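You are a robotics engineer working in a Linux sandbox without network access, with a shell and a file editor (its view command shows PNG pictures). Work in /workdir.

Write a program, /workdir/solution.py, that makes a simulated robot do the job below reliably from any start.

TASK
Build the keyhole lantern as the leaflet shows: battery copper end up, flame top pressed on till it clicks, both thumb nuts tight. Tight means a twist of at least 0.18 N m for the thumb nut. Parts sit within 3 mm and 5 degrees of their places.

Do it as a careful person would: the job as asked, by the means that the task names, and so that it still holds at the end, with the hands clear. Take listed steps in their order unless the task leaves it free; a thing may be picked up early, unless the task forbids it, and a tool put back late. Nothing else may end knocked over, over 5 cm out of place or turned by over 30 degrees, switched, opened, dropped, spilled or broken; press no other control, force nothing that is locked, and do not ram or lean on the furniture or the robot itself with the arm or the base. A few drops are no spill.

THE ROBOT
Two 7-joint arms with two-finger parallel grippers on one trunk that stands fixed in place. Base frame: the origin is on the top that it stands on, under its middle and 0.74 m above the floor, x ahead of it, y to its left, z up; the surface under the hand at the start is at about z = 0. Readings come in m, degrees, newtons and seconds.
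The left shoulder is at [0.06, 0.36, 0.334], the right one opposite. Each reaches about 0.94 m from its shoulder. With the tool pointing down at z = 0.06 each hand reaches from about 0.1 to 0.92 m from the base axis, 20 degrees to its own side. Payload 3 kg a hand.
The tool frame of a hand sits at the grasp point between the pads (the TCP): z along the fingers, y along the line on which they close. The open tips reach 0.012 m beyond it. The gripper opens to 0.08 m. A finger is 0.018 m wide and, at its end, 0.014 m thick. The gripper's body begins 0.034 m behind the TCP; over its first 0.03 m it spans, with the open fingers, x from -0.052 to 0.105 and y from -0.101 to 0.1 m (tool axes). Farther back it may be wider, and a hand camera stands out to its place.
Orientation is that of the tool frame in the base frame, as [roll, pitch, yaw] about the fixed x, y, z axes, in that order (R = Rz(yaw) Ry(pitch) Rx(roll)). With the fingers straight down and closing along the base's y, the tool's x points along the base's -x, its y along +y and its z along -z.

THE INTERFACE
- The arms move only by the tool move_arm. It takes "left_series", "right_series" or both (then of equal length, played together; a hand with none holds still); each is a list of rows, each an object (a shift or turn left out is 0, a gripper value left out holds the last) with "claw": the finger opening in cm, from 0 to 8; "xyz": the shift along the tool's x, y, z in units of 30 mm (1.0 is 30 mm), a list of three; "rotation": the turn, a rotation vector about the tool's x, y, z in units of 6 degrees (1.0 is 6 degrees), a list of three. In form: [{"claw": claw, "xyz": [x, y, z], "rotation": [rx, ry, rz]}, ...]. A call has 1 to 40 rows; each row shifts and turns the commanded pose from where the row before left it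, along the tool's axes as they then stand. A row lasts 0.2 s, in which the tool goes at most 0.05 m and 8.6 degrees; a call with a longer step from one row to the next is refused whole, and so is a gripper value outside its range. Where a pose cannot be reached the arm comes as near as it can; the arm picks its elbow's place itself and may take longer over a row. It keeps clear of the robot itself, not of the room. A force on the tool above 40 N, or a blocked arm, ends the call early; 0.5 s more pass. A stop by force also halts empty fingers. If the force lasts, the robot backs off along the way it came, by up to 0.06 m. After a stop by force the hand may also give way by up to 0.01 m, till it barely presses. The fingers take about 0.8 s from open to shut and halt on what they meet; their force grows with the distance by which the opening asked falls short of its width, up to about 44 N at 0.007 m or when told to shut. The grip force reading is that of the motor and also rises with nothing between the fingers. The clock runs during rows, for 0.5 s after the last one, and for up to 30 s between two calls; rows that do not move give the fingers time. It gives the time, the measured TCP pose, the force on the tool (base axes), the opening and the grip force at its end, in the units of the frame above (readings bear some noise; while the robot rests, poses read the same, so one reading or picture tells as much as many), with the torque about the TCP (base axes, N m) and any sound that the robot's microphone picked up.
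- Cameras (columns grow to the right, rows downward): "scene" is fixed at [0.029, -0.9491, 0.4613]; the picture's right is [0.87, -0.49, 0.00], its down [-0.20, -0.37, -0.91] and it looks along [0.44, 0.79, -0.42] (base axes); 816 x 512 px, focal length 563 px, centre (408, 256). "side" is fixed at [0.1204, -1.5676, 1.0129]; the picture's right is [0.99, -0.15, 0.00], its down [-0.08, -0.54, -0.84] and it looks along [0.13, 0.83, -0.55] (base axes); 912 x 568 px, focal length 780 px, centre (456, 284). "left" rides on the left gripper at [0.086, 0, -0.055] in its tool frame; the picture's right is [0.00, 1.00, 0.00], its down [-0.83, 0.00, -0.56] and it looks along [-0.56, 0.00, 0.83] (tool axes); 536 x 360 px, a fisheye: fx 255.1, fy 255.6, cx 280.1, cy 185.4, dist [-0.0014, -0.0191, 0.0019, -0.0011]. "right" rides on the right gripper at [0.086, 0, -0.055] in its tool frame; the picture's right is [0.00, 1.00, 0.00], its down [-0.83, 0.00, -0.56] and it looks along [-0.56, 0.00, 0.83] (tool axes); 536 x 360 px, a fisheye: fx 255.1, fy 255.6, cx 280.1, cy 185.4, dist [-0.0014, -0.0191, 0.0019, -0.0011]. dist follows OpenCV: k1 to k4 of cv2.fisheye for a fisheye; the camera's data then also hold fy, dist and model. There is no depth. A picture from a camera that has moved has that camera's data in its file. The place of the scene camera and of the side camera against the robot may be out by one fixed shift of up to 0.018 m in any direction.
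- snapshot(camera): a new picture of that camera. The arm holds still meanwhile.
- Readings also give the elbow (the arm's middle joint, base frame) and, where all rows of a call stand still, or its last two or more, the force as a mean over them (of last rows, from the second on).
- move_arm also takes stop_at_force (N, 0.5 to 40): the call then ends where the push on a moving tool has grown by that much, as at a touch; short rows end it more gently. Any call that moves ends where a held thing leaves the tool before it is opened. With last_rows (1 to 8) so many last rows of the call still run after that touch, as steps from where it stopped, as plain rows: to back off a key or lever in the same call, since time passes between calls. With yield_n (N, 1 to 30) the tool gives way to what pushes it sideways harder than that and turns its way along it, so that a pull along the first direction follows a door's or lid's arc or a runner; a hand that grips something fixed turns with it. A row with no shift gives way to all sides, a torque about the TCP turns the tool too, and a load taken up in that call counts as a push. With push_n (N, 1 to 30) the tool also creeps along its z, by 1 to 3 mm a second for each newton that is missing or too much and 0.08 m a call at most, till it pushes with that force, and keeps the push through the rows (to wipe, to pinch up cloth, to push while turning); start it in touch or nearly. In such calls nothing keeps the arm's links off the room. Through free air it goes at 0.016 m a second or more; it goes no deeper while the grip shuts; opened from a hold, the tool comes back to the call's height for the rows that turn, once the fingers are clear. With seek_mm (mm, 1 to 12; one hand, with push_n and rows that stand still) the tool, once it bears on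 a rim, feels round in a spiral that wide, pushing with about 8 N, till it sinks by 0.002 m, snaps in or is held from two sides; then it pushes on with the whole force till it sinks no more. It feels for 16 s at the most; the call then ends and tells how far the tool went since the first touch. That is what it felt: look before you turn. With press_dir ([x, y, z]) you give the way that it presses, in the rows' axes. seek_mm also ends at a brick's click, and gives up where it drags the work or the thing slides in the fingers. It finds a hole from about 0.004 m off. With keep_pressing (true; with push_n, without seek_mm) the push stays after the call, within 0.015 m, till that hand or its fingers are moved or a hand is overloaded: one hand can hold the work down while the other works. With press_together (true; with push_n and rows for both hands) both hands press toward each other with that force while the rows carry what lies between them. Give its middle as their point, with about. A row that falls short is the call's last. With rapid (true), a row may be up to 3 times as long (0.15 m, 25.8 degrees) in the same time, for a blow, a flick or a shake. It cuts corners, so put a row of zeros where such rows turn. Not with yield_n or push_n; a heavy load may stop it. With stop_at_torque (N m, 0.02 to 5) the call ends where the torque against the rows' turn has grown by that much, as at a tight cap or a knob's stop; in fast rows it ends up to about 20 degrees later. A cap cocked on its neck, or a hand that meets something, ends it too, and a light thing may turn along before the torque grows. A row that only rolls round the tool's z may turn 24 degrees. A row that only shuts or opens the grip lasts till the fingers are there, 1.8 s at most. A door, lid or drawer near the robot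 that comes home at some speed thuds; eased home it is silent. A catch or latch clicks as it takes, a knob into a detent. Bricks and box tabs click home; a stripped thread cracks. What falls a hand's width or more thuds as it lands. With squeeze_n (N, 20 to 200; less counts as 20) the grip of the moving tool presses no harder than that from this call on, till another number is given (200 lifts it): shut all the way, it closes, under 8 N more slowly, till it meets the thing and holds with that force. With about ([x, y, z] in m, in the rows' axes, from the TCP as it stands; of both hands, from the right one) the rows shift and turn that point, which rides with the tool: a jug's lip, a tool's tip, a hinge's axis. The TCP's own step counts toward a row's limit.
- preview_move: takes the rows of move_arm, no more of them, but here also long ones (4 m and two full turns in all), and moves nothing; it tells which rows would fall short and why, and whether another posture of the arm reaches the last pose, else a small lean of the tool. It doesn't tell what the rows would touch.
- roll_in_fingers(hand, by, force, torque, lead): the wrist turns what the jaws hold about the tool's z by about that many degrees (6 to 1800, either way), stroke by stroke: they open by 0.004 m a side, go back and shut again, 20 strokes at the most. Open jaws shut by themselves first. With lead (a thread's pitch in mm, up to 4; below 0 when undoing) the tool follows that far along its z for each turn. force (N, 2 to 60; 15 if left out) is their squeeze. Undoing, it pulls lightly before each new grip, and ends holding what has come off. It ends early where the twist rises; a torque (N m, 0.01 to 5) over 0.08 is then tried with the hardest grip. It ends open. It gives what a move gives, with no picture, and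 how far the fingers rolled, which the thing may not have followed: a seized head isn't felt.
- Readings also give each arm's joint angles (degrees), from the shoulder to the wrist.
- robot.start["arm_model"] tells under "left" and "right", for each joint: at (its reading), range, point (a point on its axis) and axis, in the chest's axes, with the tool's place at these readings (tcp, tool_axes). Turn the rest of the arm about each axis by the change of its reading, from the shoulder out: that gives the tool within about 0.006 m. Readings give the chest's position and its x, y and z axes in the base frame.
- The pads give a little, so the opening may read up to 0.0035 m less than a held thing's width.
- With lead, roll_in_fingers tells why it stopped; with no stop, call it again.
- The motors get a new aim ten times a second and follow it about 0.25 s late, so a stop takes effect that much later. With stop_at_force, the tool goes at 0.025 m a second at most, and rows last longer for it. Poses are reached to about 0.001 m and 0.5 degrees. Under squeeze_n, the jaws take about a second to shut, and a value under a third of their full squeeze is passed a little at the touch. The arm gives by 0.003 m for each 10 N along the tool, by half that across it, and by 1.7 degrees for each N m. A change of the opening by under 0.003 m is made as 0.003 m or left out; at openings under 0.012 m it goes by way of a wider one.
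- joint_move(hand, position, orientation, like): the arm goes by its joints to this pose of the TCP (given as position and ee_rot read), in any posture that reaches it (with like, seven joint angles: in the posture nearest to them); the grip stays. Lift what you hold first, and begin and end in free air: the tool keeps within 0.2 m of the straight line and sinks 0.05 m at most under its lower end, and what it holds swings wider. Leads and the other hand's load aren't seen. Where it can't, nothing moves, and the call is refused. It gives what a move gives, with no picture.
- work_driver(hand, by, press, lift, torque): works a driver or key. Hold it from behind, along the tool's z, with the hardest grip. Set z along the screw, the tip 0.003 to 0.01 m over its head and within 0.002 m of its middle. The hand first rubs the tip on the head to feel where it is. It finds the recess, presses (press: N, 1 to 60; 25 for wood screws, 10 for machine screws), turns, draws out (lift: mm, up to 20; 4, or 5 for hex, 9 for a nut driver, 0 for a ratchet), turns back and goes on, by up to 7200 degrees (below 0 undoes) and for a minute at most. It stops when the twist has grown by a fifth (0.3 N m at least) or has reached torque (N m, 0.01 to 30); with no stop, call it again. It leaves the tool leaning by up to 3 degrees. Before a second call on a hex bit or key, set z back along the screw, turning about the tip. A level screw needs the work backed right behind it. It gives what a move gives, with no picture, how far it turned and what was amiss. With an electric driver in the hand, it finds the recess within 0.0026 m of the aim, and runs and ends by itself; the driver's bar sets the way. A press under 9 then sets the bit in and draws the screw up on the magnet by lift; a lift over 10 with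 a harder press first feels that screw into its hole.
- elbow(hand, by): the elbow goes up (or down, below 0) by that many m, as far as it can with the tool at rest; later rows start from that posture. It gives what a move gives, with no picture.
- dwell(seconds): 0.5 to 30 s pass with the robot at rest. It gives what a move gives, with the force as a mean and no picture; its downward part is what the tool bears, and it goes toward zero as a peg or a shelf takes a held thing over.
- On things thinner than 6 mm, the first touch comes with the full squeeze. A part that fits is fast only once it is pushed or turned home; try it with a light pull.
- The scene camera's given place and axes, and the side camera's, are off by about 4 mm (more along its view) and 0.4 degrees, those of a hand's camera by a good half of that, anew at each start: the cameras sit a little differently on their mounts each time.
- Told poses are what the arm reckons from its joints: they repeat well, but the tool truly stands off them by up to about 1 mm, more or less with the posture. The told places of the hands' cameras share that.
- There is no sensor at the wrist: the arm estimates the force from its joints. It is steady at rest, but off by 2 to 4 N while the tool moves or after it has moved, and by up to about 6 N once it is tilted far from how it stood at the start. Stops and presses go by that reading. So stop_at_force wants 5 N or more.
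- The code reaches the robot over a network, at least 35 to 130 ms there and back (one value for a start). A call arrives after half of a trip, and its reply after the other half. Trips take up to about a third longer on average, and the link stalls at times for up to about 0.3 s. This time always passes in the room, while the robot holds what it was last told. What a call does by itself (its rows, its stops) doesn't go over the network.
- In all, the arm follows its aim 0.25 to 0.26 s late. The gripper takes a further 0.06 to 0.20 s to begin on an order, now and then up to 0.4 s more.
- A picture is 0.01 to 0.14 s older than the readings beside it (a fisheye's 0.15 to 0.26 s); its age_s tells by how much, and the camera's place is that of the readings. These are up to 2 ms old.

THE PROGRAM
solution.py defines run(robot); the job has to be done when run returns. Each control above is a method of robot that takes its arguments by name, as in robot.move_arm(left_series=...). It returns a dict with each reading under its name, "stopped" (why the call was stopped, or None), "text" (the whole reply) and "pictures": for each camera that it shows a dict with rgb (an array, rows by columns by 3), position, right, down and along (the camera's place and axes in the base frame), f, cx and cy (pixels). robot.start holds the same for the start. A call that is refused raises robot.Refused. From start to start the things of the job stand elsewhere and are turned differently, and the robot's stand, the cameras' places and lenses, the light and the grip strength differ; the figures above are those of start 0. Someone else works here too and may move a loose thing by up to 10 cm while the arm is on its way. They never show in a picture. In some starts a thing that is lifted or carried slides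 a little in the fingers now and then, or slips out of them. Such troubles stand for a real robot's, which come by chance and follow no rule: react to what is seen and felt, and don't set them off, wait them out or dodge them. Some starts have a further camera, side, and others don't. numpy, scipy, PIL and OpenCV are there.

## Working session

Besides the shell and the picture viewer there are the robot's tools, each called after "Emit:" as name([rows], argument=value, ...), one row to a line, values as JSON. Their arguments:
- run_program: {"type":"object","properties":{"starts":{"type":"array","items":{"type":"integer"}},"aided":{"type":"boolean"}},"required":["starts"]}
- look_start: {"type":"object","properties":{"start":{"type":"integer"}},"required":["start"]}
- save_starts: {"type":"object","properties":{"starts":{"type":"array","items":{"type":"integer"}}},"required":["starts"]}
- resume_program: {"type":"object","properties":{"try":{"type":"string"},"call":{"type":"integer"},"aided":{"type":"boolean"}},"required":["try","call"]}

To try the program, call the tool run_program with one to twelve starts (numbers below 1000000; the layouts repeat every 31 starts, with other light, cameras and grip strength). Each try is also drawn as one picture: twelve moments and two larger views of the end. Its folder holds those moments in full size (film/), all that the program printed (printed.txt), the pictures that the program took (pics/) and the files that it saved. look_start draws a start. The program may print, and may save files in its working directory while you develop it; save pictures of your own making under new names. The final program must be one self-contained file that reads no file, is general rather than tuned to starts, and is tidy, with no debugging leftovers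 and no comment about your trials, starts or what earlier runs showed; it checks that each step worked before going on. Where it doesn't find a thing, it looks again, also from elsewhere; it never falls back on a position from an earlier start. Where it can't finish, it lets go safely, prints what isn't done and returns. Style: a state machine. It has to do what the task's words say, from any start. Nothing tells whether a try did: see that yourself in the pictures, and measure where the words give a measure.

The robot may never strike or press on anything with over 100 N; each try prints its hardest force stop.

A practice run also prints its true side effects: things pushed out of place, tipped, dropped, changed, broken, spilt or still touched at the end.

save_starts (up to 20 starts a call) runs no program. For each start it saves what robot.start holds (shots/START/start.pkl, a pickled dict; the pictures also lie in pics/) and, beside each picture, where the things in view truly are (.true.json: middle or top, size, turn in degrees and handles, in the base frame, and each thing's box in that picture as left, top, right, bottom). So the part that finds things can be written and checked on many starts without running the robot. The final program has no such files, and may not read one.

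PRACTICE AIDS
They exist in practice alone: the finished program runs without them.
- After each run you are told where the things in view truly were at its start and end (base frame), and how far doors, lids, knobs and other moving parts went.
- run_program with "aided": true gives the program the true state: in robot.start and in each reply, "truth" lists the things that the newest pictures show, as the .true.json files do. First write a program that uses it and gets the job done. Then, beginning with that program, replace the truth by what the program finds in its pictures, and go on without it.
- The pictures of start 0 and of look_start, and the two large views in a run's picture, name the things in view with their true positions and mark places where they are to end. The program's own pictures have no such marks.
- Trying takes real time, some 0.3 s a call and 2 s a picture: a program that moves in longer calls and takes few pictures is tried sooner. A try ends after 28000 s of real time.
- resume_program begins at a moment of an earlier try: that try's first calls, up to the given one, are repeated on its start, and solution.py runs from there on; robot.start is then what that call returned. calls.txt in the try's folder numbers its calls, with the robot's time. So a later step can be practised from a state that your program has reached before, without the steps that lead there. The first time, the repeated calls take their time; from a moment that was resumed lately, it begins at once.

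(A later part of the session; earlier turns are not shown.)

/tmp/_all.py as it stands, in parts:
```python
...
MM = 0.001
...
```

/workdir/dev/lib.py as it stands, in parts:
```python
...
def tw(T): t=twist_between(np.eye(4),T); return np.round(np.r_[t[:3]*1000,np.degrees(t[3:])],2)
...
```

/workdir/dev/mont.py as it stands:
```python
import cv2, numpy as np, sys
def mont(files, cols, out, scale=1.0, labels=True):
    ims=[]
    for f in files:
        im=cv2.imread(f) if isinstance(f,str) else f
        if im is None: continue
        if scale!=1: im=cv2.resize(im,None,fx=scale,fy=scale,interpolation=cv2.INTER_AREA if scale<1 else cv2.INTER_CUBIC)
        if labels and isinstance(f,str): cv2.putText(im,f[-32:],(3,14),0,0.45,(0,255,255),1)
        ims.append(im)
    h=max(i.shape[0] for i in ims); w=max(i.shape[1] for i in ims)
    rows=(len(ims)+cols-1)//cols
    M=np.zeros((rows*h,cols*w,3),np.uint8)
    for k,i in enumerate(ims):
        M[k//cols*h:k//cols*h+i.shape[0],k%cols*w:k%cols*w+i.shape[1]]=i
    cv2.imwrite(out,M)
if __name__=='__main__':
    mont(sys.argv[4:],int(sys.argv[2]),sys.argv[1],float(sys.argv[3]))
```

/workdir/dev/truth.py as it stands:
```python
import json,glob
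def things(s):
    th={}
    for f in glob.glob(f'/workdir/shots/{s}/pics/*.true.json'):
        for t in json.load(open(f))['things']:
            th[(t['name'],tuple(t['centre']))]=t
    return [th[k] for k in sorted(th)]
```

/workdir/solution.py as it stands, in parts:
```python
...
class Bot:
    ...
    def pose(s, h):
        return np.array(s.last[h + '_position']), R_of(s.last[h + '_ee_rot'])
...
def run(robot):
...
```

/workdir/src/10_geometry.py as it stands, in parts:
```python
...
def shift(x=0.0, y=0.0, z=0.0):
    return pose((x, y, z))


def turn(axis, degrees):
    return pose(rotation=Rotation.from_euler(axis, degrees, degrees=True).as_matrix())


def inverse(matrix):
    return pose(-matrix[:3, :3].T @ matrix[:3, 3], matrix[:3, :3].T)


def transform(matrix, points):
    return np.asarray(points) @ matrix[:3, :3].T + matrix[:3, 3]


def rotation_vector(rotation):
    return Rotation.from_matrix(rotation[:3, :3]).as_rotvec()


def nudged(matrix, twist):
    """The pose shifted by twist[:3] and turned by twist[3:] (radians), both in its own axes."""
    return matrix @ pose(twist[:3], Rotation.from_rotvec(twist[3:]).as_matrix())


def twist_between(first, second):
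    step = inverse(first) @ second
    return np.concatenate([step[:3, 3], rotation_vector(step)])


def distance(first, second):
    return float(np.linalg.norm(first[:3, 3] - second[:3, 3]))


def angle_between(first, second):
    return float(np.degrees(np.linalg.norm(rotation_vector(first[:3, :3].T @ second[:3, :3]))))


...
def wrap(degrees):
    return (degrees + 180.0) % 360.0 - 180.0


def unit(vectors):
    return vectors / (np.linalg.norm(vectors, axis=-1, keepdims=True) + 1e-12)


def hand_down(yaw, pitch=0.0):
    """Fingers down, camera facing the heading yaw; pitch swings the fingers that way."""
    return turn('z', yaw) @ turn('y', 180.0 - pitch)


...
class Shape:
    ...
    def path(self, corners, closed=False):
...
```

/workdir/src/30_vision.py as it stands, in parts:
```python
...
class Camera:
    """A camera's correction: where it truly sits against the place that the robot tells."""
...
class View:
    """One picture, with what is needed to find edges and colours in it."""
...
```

View /workdir/view/m1.png

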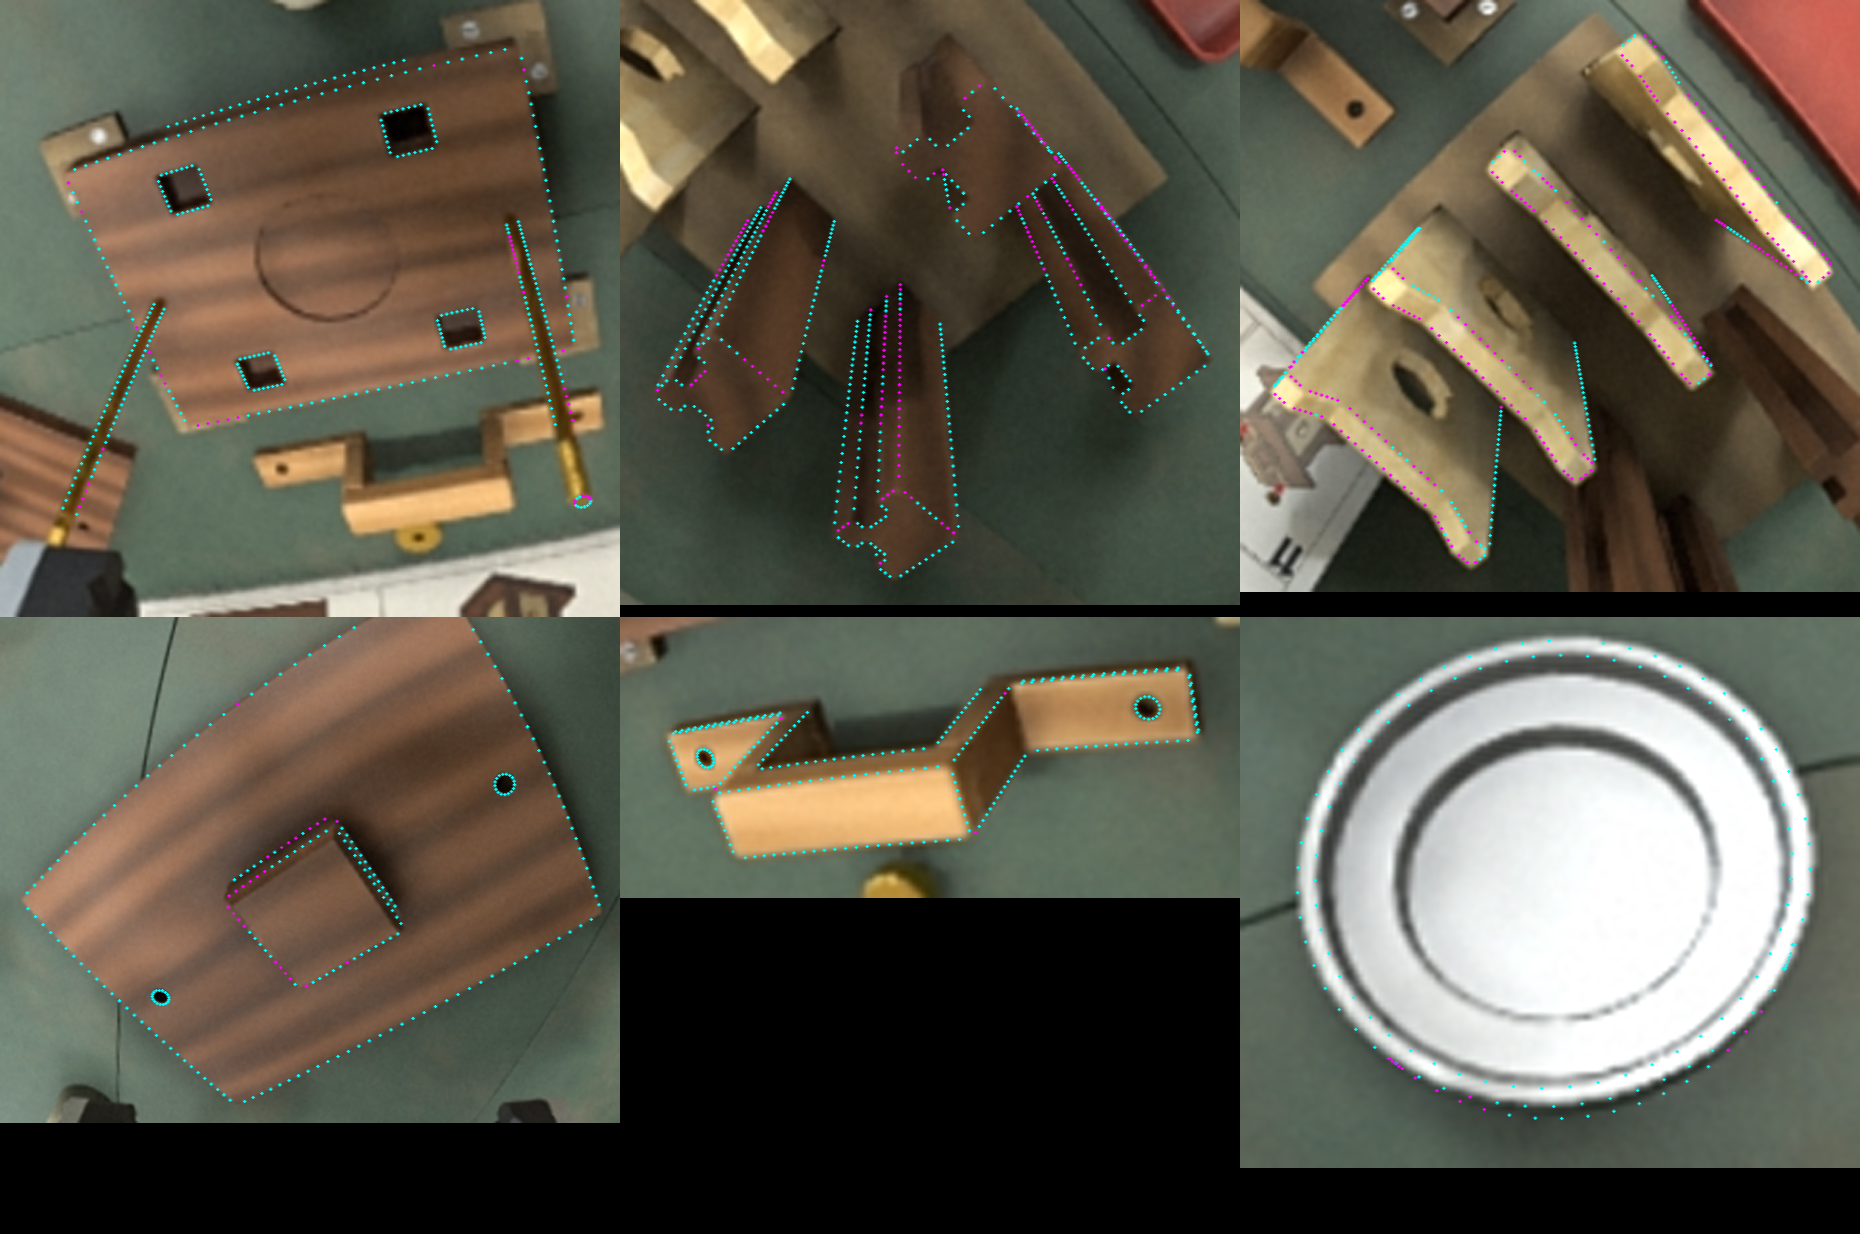

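```bash
cd /workdir
cat > src/40_arms.py <<'E'


# ---------------------------------------------------------------- the arms

class Trouble(Exception):
    """A step did not work out; the message says how."""


class Chain:
    """The kinematics of one arm, for many postures at once (joint angles in degrees)."""

    def __init__(self, model, chest):
        self.rest = np.array(model['at'], float)
        self.limits = np.array(model['range'], float)
        self.points = transform(chest, model['point'])
        self.axes = unit(np.array(model['axis'], float)) @ chest[:3, :3].T
        self.tool = chest @ pose(model['tcp'], Rotation.from_matrix(np.array(model['tool_axes']).T).as_matrix())
        self.shoulder = self.points[0]
        shoulder, _, upper, elbow, _, wrist, _ = self.points
        fore = self.axes[4] * np.sign(self.axes[4] @ (wrist - elbow))
        side = self.axes[5]
        knuckle = self.tool[:3, 3] - 0.207 * self.tool[:3, 2]
        balls = ([(1, shoulder + s * self.axes[1], 0.06) for s in (-0.065, 0, 0.065)]
                 + [(2, shoulder + s * (upper - shoulder), 0.06) for s in (0.25, 0.5, 0.75, 0.95)]
                 + [(3, elbow + s * self.axes[3], 0.06) for s in (-0.055, 0.055)]
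                 + [(5, wrist - back * fore + out * side, radius) for back, out, radius in (
                     (0.36, 0, 0.06), (0.3, 0, 0.06), (0.24, 0.01, 0.06), (0.18, 0.05, 0.05), (0.12, 0.075, 0.042),
                     (0.06, 0.085, 0.042), (0, 0.08, 0.055), (0, 0.04, 0.055))]
                 + [(6, wrist, 0.054), (6, (wrist + knuckle) / 2, 0.052), (6, knuckle, 0.05)])
        self.ball_links, self.ball_centres, self.ball_radii = (np.array(column) for column in zip(*balls))

    def links(self, joints):
        """How each link has moved from the rest posture; the first is the fixed foot."""
        angles = np.radians(np.atleast_2d(joints) - self.rest)
        moves = [np.tile(np.eye(4), (len(angles), 1, 1))]
        for point, axis, angle in zip(self.points, self.axes, angles.T):
            cross = np.cross(np.eye(3), axis)
            step = moves[0].copy()
            step[:, :3, :3] += np.sin(angle)[:, None, None] * cross + (1 - np.cos(angle))[:, None, None] * cross @ cross
            step[:, :3, 3] = point - step[:, :3, :3] @ point
            moves.append(moves[-1] @ step)
        return np.stack(moves, axis=1)

    def balls(self, joints):
        links = self.links(joints)[:, self.ball_links]
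        return np.einsum('nbij,bj->nbi', links[..., :3, :3], self.ball_centres) + links[..., :3, 3]

    def slack(self, joints):
        """Degrees left to the nearest joint limit; the elbow's count threefold, as it works close to its end."""
        room = np.minimum(joints - self.limits[:, 0], self.limits[:, 1] - joints)
        return (room * [1, 1, 1, 3, 1, 1, 1]).min(axis=-1)

    def solve(self, targets, seeds, rounds=30, settle=0.0):
        """Postures near the seeds that reach the targets, and whether each does; settle eases the wrist and elbow."""
        joints = np.array(np.broadcast_to(seeds, (len(targets), 7)), float)
        low, high = self.limits.T
        for left in reversed(range(rounds)):
            links = self.links(joints)
            tools = links[:, 7] @ self.tool
            miss = np.hstack([(targets[:, :3, 3] - tools[:, :3, 3]) * 4, Rotation.from_matrix(
                targets[:, :3, :3] @ tools[:, :3, :3].transpose(0, 2, 1)).as_rotvec()])
            axes = np.einsum('nkij,kj->nki', links[:, :7, :3, :3], self.axes)
            points = np.einsum('nkij,kj->nki', links[:, :7, :3, :3], self.points) + links[:, :7, :3, 3]
            jacobian = np.concatenate([np.cross(axes, tools[:, None, :3, 3] - points) * 4, axes], axis=2)
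            wish = np.radians(np.maximum(low + 12 - joints, 0) - np.maximum(joints - high + 12, 0)) * 0.6
            wish -= settle * np.radians(joints) * [0, 0, 1, 0, 1, 0, 0]
            wish *= left > 2
            rest = miss - np.einsum('nk,nki->ni', wish, jacobian)
            gram = jacobian.transpose(0, 2, 1) @ jacobian + 0.002 * np.eye(6)
            step = wish + (jacobian @ np.linalg.solve(gram, rest[..., None]))[..., 0]
            step /= np.maximum(1, np.abs(step).max(axis=1, keepdims=True) / 0.4)
            joints = np.clip(joints + np.degrees(step), low, high)
        return joints, np.linalg.norm(miss, axis=1) < 0.006

    def follow(self, poses, joints):
        """The postures along a path of poses, or None where the arm would fall short."""
        postures = []
        for target in poses:
            (joints,), (reached,) = self.solve(target[None], joints, rounds=6)
            if not reached:
                return None
            postures.append(joints)
        return np.array(postures)


def glide(start, end, step=0.03, swing=7.0, whole_turns=0):
    """Poses on the straight way from start to end, turning about the upright by the short way plus whole turns."""
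    quaternion = Rotation.from_matrix(end[:3, :3] @ start[:3, :3].T).as_quat()
    spin = wrap(np.degrees(2 * np.arctan2(quaternion[2], quaternion[3]))) + 360 * whole_turns
    tip = rotation_vector(inverse(turn('z', spin) @ start) @ end)
    count = int(np.ceil(max(distance(start, end) / step, (abs(spin) + np.degrees(np.linalg.norm(tip))) / swing, 1)))
    return [pose(start[:3, 3] + share * (end - start)[:3, 3],
                 nudged(turn('z', share * spin) @ start, np.concatenate([np.zeros(3), share * tip]))[:3, :3])
            for share in np.arange(1, count + 1) / count]


class Link:
    """The line to the robot, and its latest readings."""

    def __init__(self, robot):
        self.robot = robot
        self.readings = robot.start

    def call(self, control, **arguments):
        try:
            reply = getattr(self.robot, control)(**arguments)
        except self.robot.Refused as refusal:
            raise Trouble(f'{control} was refused: {refusal}') from None
        self.readings = {**self.readings, **reply}
        return reply


class Arm:
    """One arm with its hand and camera. Its aim is the pose last commanded, which the rows build on."""

    def __init__(self, link, side):
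        self.link, self.side = link, side
        start = link.readings
        chest = pose(start['chest position'], np.array(start['chest axes'], float).T)
        self.chain = Chain(start['arm_model'][side], chest)
        self.camera = Camera()
        self.aim = self.tool

    def reading(self, name):
        return np.array(self.link.readings[f'{self.side}_{name}'], float)

    @property
    def tool(self):
        return pose(self.reading('position'), Rotation.from_euler('xyz', self.reading('ee_rot'), degrees=True).as_matrix())

    @property
    def joints(self):
        return self.reading('joint angles')

    @property
    def opening(self):
        return float(self.reading('width'))

    def rows(self, poses):
        twists = [twist_between(before, after) for before, after in zip([self.aim, *poses], poses)]
        return [{'xyz': (twist[:3] / 0.03).tolist(), 'rotation': (np.degrees(twist[3:]) / 6).tolist()} for twist in twists]

    def play(self, poses, opening=None, **options):
        """Runs through the poses and returns the last reply; a stop ends the run."""
        for first in range(0, len(poses), 40):
            batch = poses[first:first + 40]
            rows = self.rows(batch)
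            if opening is not None:
                rows[0]['claw'] = opening * 100
            reply = self.link.call('move_arm', **{f'{self.side}_series': rows}, **options)
            self.aim = batch[-1]
            if reply['stopped'] or distance(self.aim, self.tool) > 4 * MM or angle_between(self.aim, self.tool) > 2:
                self.aim = self.tool
                break
        return reply

    def can_play(self, poses):
        """Whether the robot says that it can run through the poses."""
        sparse = poses[::-1][::int(np.ceil(len(poses) / 40))][::-1]
        return 'fall short' not in self.link.call('preview_move', **{f'{self.side}_series': self.rows(sparse)})['text']

    def swing(self, target, like):
        """Goes to the pose by the joints, in the posture nearest to the given one."""
        self.link.call('joint_move', hand=self.side, position=target[:3, 3].tolist(), like=np.asarray(like).tolist(),
                       orientation=Rotation.from_matrix(target[:3, :3]).as_euler('xyz', degrees=True).tolist())
        self.aim = target if distance(target, self.tool) < 4 * MM else self.tool

    def grip(self, opening, **options):
        return self.play([self.aim], opening, **options)

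    def look(self):
        self.link.call('dwell', seconds=0.5)
        picture = self.link.call('snapshot', camera=self.side)['pictures'][self.side]
        return View(picture, self.camera, self.tool, self.opening)
E
cat > build.sh <<'E'
#!/bin/bash
# usage: build.sh [extra dev file ...]
cd /workdir; cat src/*.py "$@" > solution.py; python3 -m py_compile solution.py && rm -rf __pycache__
E
chmod +x build.sh
python3 - <<'E'
import sys; sys.path.insert(0,'dev')
from lib import *
import pickle
st=pickle.load(open('shots/0/start.pkl','rb'))
ch=Chain(st['arm_model']['right'],pose(st['chest position']))
for l in open('runs/004_start0/printed.txt').readlines()[2:32:4]:
    n=[float(x) for x in re.findall(r'-?\d+\.\d*',l)]
    T=ch.links(n[-8:-1])[0,7]@ch.tool
    print(np.round((T[:3,3]-n[:3])*1000-n[3:6],1),end=' ')
print()
for s in range(31):
    st=pickle.load(open(f'shots/{s}/start.pkl','rb')); o=f'{s:2d}'
    for h in ['left','right']:
        v=View(st['pictures'][h],Camera()); g=cv2.cvtColor(v.rgb,cv2.COLOR_RGB2GRAY)
        roi=np.s_[245:275,130:200]
        a=np.hypot(cv2.Sobel(g,-1,1,0),cv2.Sobel(g,-1,0,1))[roi]; g2=cv2.GaussianBlur(g,(0,0),1.5); b=np.hypot(cv2.Sobel(g2,-1,1,0),cv2.Sobel(g2,-1,0,1))[roi]
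        o+=f' {h[0]}: mean {v.rgb[20:330,80:480].mean():.0f} grain {v.grain:.1f} sharp {np.percentile(a,99)/np.percentile(b,99):.2f}'
    print(o,end='\n' if s%2 else ' | ')
E
```

```text
[0.5 0.2 0.5] [0.2 0.1 0.4] [0.5 0.2 0.1] [-0.3  0.2  0.1] [-0.1 -0.3  0.2] [ 0.4 -0.   0.3] [0.  0.3 0.2] [0.1 0.4 0.3] 
 0 l: mean 103 grain 0.8 sharp 1.59 r: mean 130 grain 0.8 sharp 1.81 |  1 l: mean 81 grain 0.7 sharp 1.83 r: mean 114 grain 0.7 sharp 1.94
 2 l: mean 92 grain 0.9 sharp 1.82 r: mean 85 grain 0.8 sharp 1.80 |  3 l: mean 67 grain 1.1 sharp 1.91 r: mean 77 grain 0.4 sharp 1.88
 4 l: mean 77 grain 0.7 sharp 1.88 r: mean 110 grain 0.9 sharp 1.59 |  5 l: mean 85 grain 1.0 sharp 1.98 r: mean 89 grain 0.9 sharp 1.65
 6 l: mean 85 grain 0.6 sharp 2.11 r: mean 105 grain 0.8 sharp 1.53 |  7 l: mean 84 grain 0.7 sharp 1.84 r: mean 114 grain 1.1 sharp 1.65
 8 l: mean 109 grain 0.7 sharp 1.86 r: mean 104 grain 0.5 sharp 1.74 |  9 l: mean 88 grain 0.7 sharp 1.85 r: mean 112 grain 0.9 sharp 1.70
10 l: mean 84 grain 1.0 sharp 1.73 r: mean 113 grain 0.8 sharp 1.88 | 11 l: mean 97 grain 1.1 sharp 1.52 r: mean 133 grain 0.6 sharp 1.92
12 l: mean 102 grain 0.7 sharp 1.65 r: mean 94 grain 0.5 sharp 1.67 | 13 l: mean 79 grain 0.7 sharp 2.00 r: mean 136 grain 1.2 sharp 1.92
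14 l: mean 111 grain 0.7 sharp 1.95 r: mean 103 grain 0.8 sharp 1.63 | 15 l: mean 89 grain 0.6 sharp 1.52 r: mean 114 grain 0.7 sharp 1.53
16 l: mean 86 grain 0.9 sharp 1.64 r: mean 123 grain 0.8 sharp 1.95 | 17 l: mean 69 grain 0.6 sharp 1.82 r: mean 98 grain 0.4 sharp 1.65
18 l: mean 109 grain 1.2 sharp 1.80 r: mean 108 grain 0.5 sharp 1.99 | 19 l: mean 68 grain 1.0 sharp 2.06 r: mean 125 grain 0.8 sharp 1.70
20 l: mean 105 grain 0.8 sharp 2.20 r: mean 85 grain 0.6 sharp 1.60 | 21 l: mean 68 grain 0.7 sharp 1.76 r: mean 123 grain 1.0 sharp 1.53
22 l: mean 87 grain 0.8 sharp 1.69 r: mean 108 grain 1.2 sharp 1.62 | 23 l: mean 104 grain 0.8 sharp 1.84 r: mean 103 grain 1.0 sharp 1.49
24 l: mean 78 grain 0.8 sharp 1.84 r: mean 102 grain 0.7 sharp 1.95 | 25 l: mean 84 grain 0.7 sharp 1.93 r: mean 96 grain 0.5 sharp 1.55
26 l: mean 69 grain 0.9 sharp 1.72 r: mean 106 grain 0.4 sharp 1.73 | 27 l: mean 80 grain 0.8 sharp 1.91 r: mean 102 grain 0.8 sharp 2.01
28 l: mean 90 grain 0.7 sharp 1.72 r: mean 93 grain 0.6 sharp 1.63 | 29 l: mean 57 grain 0.6 sharp 1.74 r: mean 115 grain 1.0 sharp 1.86
30 l: mean 88 grain 0.6 sharp 1.57 r: mean 102 grain 0.4 sharp 1.93 | 
```

```bash
cd /workdir; cat > dev/x_inspect.py <<'E'

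def run(robot):
    link = Link(robot)
    L, R = Arm(link, 'left'), Arm(link, 'right')
    truth = robot.start['truth']
    def go(a, T, opening=None, **kw):
        r = a.play(glide(a.aim, T), opening, **kw)
        if r['stopped'] or distance(a.tool, T) > 0.003: print('!!', a.side, r['stopped'], distance(a.tool, T), a.joints)
    def up(a, z=0.36):
        T = a.aim.copy(); T[2, 3] = z; go(a, T)
    up(L); up(R)
    s27 = abs([t for t in truth if t['name'] == 'amber tube'][0]['centre'][1] - 0.09) < 0.02
    if s27:
        H, V, sg = L, R, 1
        jobs = [('grooved post', 0.153, 0.04, 90), ('lantern panel', 0.122, 0.03, 90), ('candle dish', 0.016, 0.08, None), ('amber tube', 0.095, 0.08, None), ('thumb nut', 0.02, 0.05, None), ('candle body', 0.042, 0.06, 90), ('lantern handle', 0.052, 0.05, 0), ('lantern roof', 0.028, 0.07, 0)]
    else:
        H, V, sg = R, L, -1
        jobs = [('flame top', 0.02, 0.06, None), ('thumb nut', 0.02, 0.05, None), ('candle body', 0.042, 0.06, None)]
    park = shift(0.33, -0.38 * sg, 0.40) @ hand_down(0)
    go(V, park)
    for name, z, op, dy in jobs:
        t = [t for t in truth if t['name'] == name][0]
        yaw = 0 if dy is None else t['yaw'] + (0 if name in ('lantern panel', 'lantern handle', 'lantern roof') else dy)
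        if name == 'candle body': yaw = -80 if s27 else 0
        G = shift(t['centre'][0], t['centre'][1], z) @ hand_down(yaw)
        go(H, shift(0, 0, 0.36 - z) @ G, op)
        go(H, shift(0, 0, 0.03) @ G); H.look()
        go(H, G, stop_at_force=15)
        H.grip(0.0)
        print(name, 'width', H.opening, H.reading('finger_force'), np.round((H.tool - G)[:3, 3] * 1000, 1))
        up(H)
        zs = 0.50
        S = shift(0.30, 0.04 * sg, zs) @ hand_down(-90 * sg)
        if name in ('lantern panel', 'lantern handle'): S = S @ turn('z', -60)
        go(H, S); H.look()
        print('   force', H.reading('ft_force'), H.opening)
        low = {'grooved post': 0.13, 'lantern panel': 0.10, 'amber tube': 0.08, 'lantern handle': 0.05}.get(name, 0.03)
        d = {'lantern roof': 0.22, 'lantern handle': 0.2, 'lantern panel': 0.16}.get(name, 0.14 if low > 0.05 else 0.16)
        Rv = hand_down(90 * sg, 56)
        cam = np.array([0.30, (0.04 - d) * sg, zs - low - 0.02])
        P = pose(cam - transform(Rv, (0.086, 0, -0.055)), Rv[:3, :3])
        go(V, shift(0, -0.06 * sg, 0) @ P); go(V, P); V.look()
        print('   holder', H.tool.round(5).tolist())
        go(V, shift(0, -0.06 * sg, 0) @ P)
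        if low < 0.06:
            go(H, shift(0.30, 0.0, zs - 0.02) @ hand_down(-90 * sg, 45)); V.look()
        go(V, park)
        go(H, S)
        go(H, shift(0, 0, 0.36 - z) @ G)
        go(H, shift(0, 0, 0.03) @ G)
        go(H, shift(0, 0, 0.0005) @ G, stop_at_force=8)
        H.grip(op); up(H)
E
./build.sh dev/x_inspect.py
```

```text
(no output)
```

Emit:
run_program(starts=[27,16], aided=true)

```text
start 27: the program ran to its end; ended at 377 s after 194 calls; force stops 0; side effects: none; picture: runs/006_start27/film.png
truly, at the start (base frame, m): grooved post middle [0.49, 0.486, 0.084], turned -105.0 degrees; lantern panel middle [0.433, 0.358, 0.072], turned -105.0 degrees; grooved post middle [0.568, 0.466, 0.084], turned -105.0 degrees; lantern panel middle [0.473, 0.347, 0.072], turned -105.0 degrees; grooved post middle [0.475, 0.428, 0.084], turned -105.0 degrees; lantern panel middle [0.514, 0.336, 0.072], turned -105.0 degrees; grooved post middle [0.552, 0.408, 0.084], turned -105.0 degrees; lantern panel middle [0.555, 0.326, 0.072], turned -105.0 degrees; candle dish middle [0.289, 0.006, 0.008], turned -1.0 degrees; candle body middle [0.294, -0.128, 0.021], turned 155.0 degrees; battery middle [0.295, -0.194, 0.025], turned -132.0 degrees; amber tube middle [0.191, 0.089, 0.049], turned 127.0 degrees; lantern roof middle [0.412, -0.114, 0.015], turned -99.0 degrees; lantern handle middle [0.495, 0.11, 0.027], turned -106.0 degrees; flame top middle [0.101, -0.031, 0.02], turned 87.0 degrees; thumb nut middle [0.232, -0.103, 0.009], turned -70.0 degrees
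truly, at the end (base frame, m): grooved post middle [0.491, 0.486, 0.084], turned -105.0 degrees; lantern panel middle [0.432, 0.357, 0.072], turned -105.0 degrees; grooved post middle [0.568, 0.466, 0.084], turned -105.0 degrees; lantern panel middle [0.473, 0.347, 0.072], turned -105.0 degrees; grooved post middle [0.475, 0.428, 0.084], turned -105.0 degrees; lantern panel middle [0.514, 0.336, 0.072], turned -105.0 degrees; grooved post middle [0.552, 0.408, 0.084], turned -105.0 degrees; lantern panel middle [0.555, 0.326, 0.072], turned -105.0 degrees; candle dish middle [0.319, -0.027, 0.008], turned 31.0 degrees; candle body middle [0.292, -0.129, 0.021], turned 155.0 degrees; battery middle [0.295, -0.194, 0.025], turned -132.0 degrees; amber tube middle [0.191, 0.085, 0.049], turned 129.0 degrees; lantern roof middle [0.425, -0.178, 0.015], turned -100.0 degrees; lantern handle middle [0.495, 0.11, 0.027], turned -106.0 degrees; flame top middle [0.101, -0.031, 0.02], turned 87.0 degrees; thumb nut middle [0.233, -0.104, 0.009], turned -70.0 degrees
t None 0.00391152144312159 [ 19.5 -32.4  24.4 122.3  13.   87.7 -50.1]
   force [0.  0.  0.6] 0.0
   holder [[-0.00349, 0.99999, -0.00173, 0.3011], [0.99998, 0.00348, -0.00524, 0.0437], [-0.00524, -0.00175, -0.99998, 0.4995], [0.0, 0.0, 0.0, 1.0]]
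!! left None 0.004216633728461612 [ 31.8 -42.7  12.4 146.5  52.9  52.3 -71.5]
!! left stopped in row 1 (left hand): the force on the tool changed by as much as was asked; the commanded pose now lies on the row's line, as far along as the tool got 0.019816407343411165 [  6.9 -27.   73.8 169.6  56.9  31.5  26.1]
amber tube width 0.0 1.7 [-1.   0.9 19.7]
   force [ 0.1 -1.3  1.3] 0.0
   holder [[0.00175, 1.0, 1e-05, 0.3005], [0.99998, -0.00175, 0.00524, 0.0397], [0.00524, -0.0, -0.99999, 0.4993], [0.0, 0.0, 0.0, 1.0]]
!! left stopped in row 1 (left hand): the force on the tool changed by as much as was asked; the commanded pose now lies on the row's line, as far along as the tool got 0.019326924225028665 [  7.1 -26.5  73.2 169.7  56.4  31.   26. ]
!! left stopped in row 1 (left hand): the force on the tool changed by as much as was asked; the commanded pose now lies on the row's line, as far along as the tool got 0.013505924625881785 [-57.7 -39.6 133.8 131.8  58.7  32.6  29.5]
thumb nut width 0.0 17.2 [ 0.4 -0.3 13.6]
   force [-0.2  1.2  0.8] 0.0
   holder [[0.00175, 0.99999, -0.00349, 0.2994], [1.0, -0.00175, -0.00174, 0.0387], [-0.00175, -0.00349, -0.99999, 0.5003], [0.0, 0.0, 0.0, 1.0]]
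!! left stopped in row 1 (left hand): the force on the tool changed by as much as was asked; the commanded pose now lies on the row's line, as far along as the tool got 0.008807383266328312 [-61.  -38.3 137.2 131.8  55.8  30.6  31. ]
candle body width 0.035 33.5 [-0.9  0.3  0.6]
   force [-0.8  0.7  0. ] 0.035
!! right None 0.0031208417163471162 [ 70.3 -64.3 -27.8 160.   15.3  37.5 -51.2]
!! right None 0.004234093566897699 [ 78.1 -53.9 -26.7 156.2  18.7  28.5 -50.2]
   holder [[0.0, 0.99999, 0.00349, 0.2993], [1.0, -1e-05, 0.00175, 0.0417], [0.00175, 0.00349, -0.99999, 0.5], [0.0, 0.0, 0.0, 1.0]]
lantern handle width 0.0214 34.3 [-0.5  0.1  0.8]
   force [-2.   2.3  1.8] 0.0214
   holder [[-0.86515, 0.50151, 0.00088, 0.2985], [0.50151, 0.86515, 0.00151, 0.0408], [-0.0, 0.00175, -1.0, 0.5003], [0.0, 0.0, 0.0, 1.0]]
lantern roof width 0.0 26.0 [-0.7 -0.1  1.3]
   force [-0.5 -0.8 -0.1] 0.0
   holder [[0.00349, 0.99999, 0.00174, 0.2986], [0.99999, -0.00349, -0.00175, 0.0417], [-0.00175, 0.00175, -1.0, 0.5009], [0.0, 0.0, 0.0, 1.0]]

start 16: the program ran to its end; ended at 137 s after 78 calls; force stops 0; side effects: none; picture: runs/006_start16/film.png
truly, at the start (base frame, m): grooved post middle [0.446, 0.397, 0.084], turned -104.0 degrees; lantern panel middle [0.391, 0.267, 0.072], turned -104.0 degrees; grooved post middle [0.524, 0.378, 0.084], turned -104.0 degrees; lantern panel middle [0.432, 0.257, 0.072], turned -104.0 degrees; grooved post middle [0.432, 0.339, 0.084], turned -104.0 degrees; lantern panel middle [0.472, 0.247, 0.072], turned -104.0 degrees; grooved post middle [0.51, 0.32, 0.084], turned -104.0 degrees; lantern panel middle [0.513, 0.237, 0.072], turned -104.0 degrees; candle dish middle [0.19, 0.055, 0.008], turned 147.0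 degrees; candle body middle [0.337, -0.277, 0.021], turned 41.0 degrees; battery middle [0.137, -0.006, 0.025], turned 126.0 degrees; amber tube middle [0.246, -0.107, 0.049], turned 153.0 degrees; lantern roof middle [0.406, -0.146, 0.015], turned -101.0 degrees; lantern handle middle [0.454, 0.056, 0.027], turned 94.0 degrees; flame top middle [0.471, -0.298, 0.02], turned 73.0 degrees; thumb nut middle [0.272, -0.22, 0.009], turned 77.0 degrees
truly, at the end (base frame, m): grooved post middle [0.446, 0.397, 0.084], turned -104.0 degrees; lantern panel middle [0.391, 0.267, 0.072], turned -104.0 degrees; grooved post middle [0.524, 0.378, 0.084], turned -104.0 degrees; lantern panel middle [0.432, 0.257, 0.072], turned -104.0 degrees; grooved post middle [0.432, 0.339, 0.084], turned -104.0 degrees; lantern panel middle [0.472, 0.247, 0.072], turned -104.0 degrees; grooved post middle [0.51, 0.32, 0.084], turned -104.0 degrees; lantern panel middle [0.513, 0.237, 0.072], turned -104.0 degrees; candle dish middle [0.19, 0.055, 0.008], turned 147.0 degrees; candle body middle [0.337, -0.276, 0.021], turned 41.0 degrees; battery middle [0.137, -0.006, 0.025], turned 126.0 degrees; amber tube middle [0.246, -0.107, 0.049], turned 153.0 degrees; lantern roof middle [0.406, -0.146, 0.015], turned -101.0 degrees; lantern handle middle [0.454, 0.056, 0.027], turned 94.0 degrees; flame top middle [0.47, -0.298, 0.02], turned 73.0 degrees; thumb nut middle [0.272, -0.22, 0.009], turned 77.0 degrees
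flame top width 0.0347 26.1 [ 0.   0.3 -0.4]
   force [ 1. -1.  1.] 0.0347
   holder [[-0.00349, -0.99999, -1e-05, 0.3004], [-0.99999, 0.00349, -0.00349, -0.0399], [0.00349, -0.0, -0.99999, 0.4995], [0.0, 0.0, 0.0, 1.0]]
!! right None 0.10262582520983694 [-23.2 -98.6  85.1 173.8  85.9  99.2 -17. ]
!! right None 0.11495068507842829 [-23.  -96.9  89.5 173.7  89.8  97.3 -16.8]
thumb nut width 0.0 20.3 [  2.9   1.8 114.9]
   force [ 0.2 -0.8  1.4] 0.0
   holder [[0.00175, -1.0, -1e-05, 0.3003], [-0.99999, -0.00175, 0.00349, -0.0402], [-0.00349, -0.0, -0.99999, 0.5005], [0.0, 0.0, 0.0, 1.0]]
!! right None 0.1032233016329162 [-23.1 -98.7  85.  173.9  85.9  99.  -16.9]
!! right None 0.11546930328013587 [-23.  -97.7  89.5 173.7  90.   98.  -16.6]
candle body width 0.0347 26.2 [-0.3 -0.1 -0.1]
   force [ 1.4 -0.5  0.6] 0.0347
   holder [[-0.00524, -0.99998, -0.00174, 0.3004], [-0.99998, 0.00523, 0.00175, -0.04], [-0.00175, 0.00175, -1.0, 0.5002], [0.0, 0.0, 0.0, 1.0]]
```

```bash
cd /workdir && cat build.sh && wc -l src/* dev/* && ls runs runs/006_start27 runs/006_start27/pics | head -100
```

```text
Hand (tool frame): pad z +12..-7, x+-9, y w/2..w/2+14.5; finger root z -24..-34 y to w/2+26; body z -34..-112 x+-20..30 y+-102; box x -52..-30 z -47..-83 y+-15; camera x74..112 z-50..-85; link7 r45 z<-110, pilot along y to 90; link6 lowest 156 above TCP; link5 on +axis6 side
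Stand at origin: r50 z0-50, plate x -120..85 y+-28 z 95..120, pole slants to -x.
Code: src/*.py concatenated by build.sh into solution.py
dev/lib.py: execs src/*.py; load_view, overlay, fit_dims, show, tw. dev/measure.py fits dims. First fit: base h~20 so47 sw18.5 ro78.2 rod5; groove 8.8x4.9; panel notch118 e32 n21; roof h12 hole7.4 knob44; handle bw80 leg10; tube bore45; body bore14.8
#!/bin/bash
# usage: build.sh [extra dev file ...]
cd /workdir; cat src/*.py "$@" > solution.py; python3 -m py_compile solution.py && rm -rf __pycache__
  221 src/10_geometry.py
   82 src/20_shapes.py
  184 src/30_vision.py
  174 src/40_arms.py
   34 dev/base_lib.py
   46 dev/cam0.py
   62 dev/lib.py
   33 dev/measure.py
   17 dev/mont.py
    7 dev/truth.py
   52 dev/x_inspect.py
  912 total
runs:
003_start0
004_start0
005_start0
006_start16
006_start27

runs/006_start27:
calls.txt
film
film.png
pics
printed.txt
solution.py

runs/006_start27/pics:
000_left.json
000_left.png
000_right.json
000_right.png
000_scene.json
000_scene.png
000_side.json
000_side.png
008_left.json
008_left.png
016_left.json
016_left.png
021_right.json
021_right.png
036_left.json
036_left.png
044_left.json
044_left.png
049_right.json
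049_right.png
065_left.json
065_left.png
072_left.json
072_left.png
077_right.json
077_right.png
082_right.json
082_right.png
096_left.json
096_left.png
103_left.json
103_left.png
108_right.json
108_right.png
123_left.json
123_left.png
129_left.json
129_left.png
134_right.json
134_right.png
138_right.json
138_right.png
151_left.json
151_left.png
158_left.json
158_left.png
162_right.json
162_right.png
167_right.json
167_right.png
179_left.json
179_left.png
186_left.json
186_left.png
190_right.json
190_right.png
195_right.json
195_right.png
207_left.json
207_left.png
214_left.json
214_left.png
218_right.json
218_right.png
222_right.json
222_right.png
```

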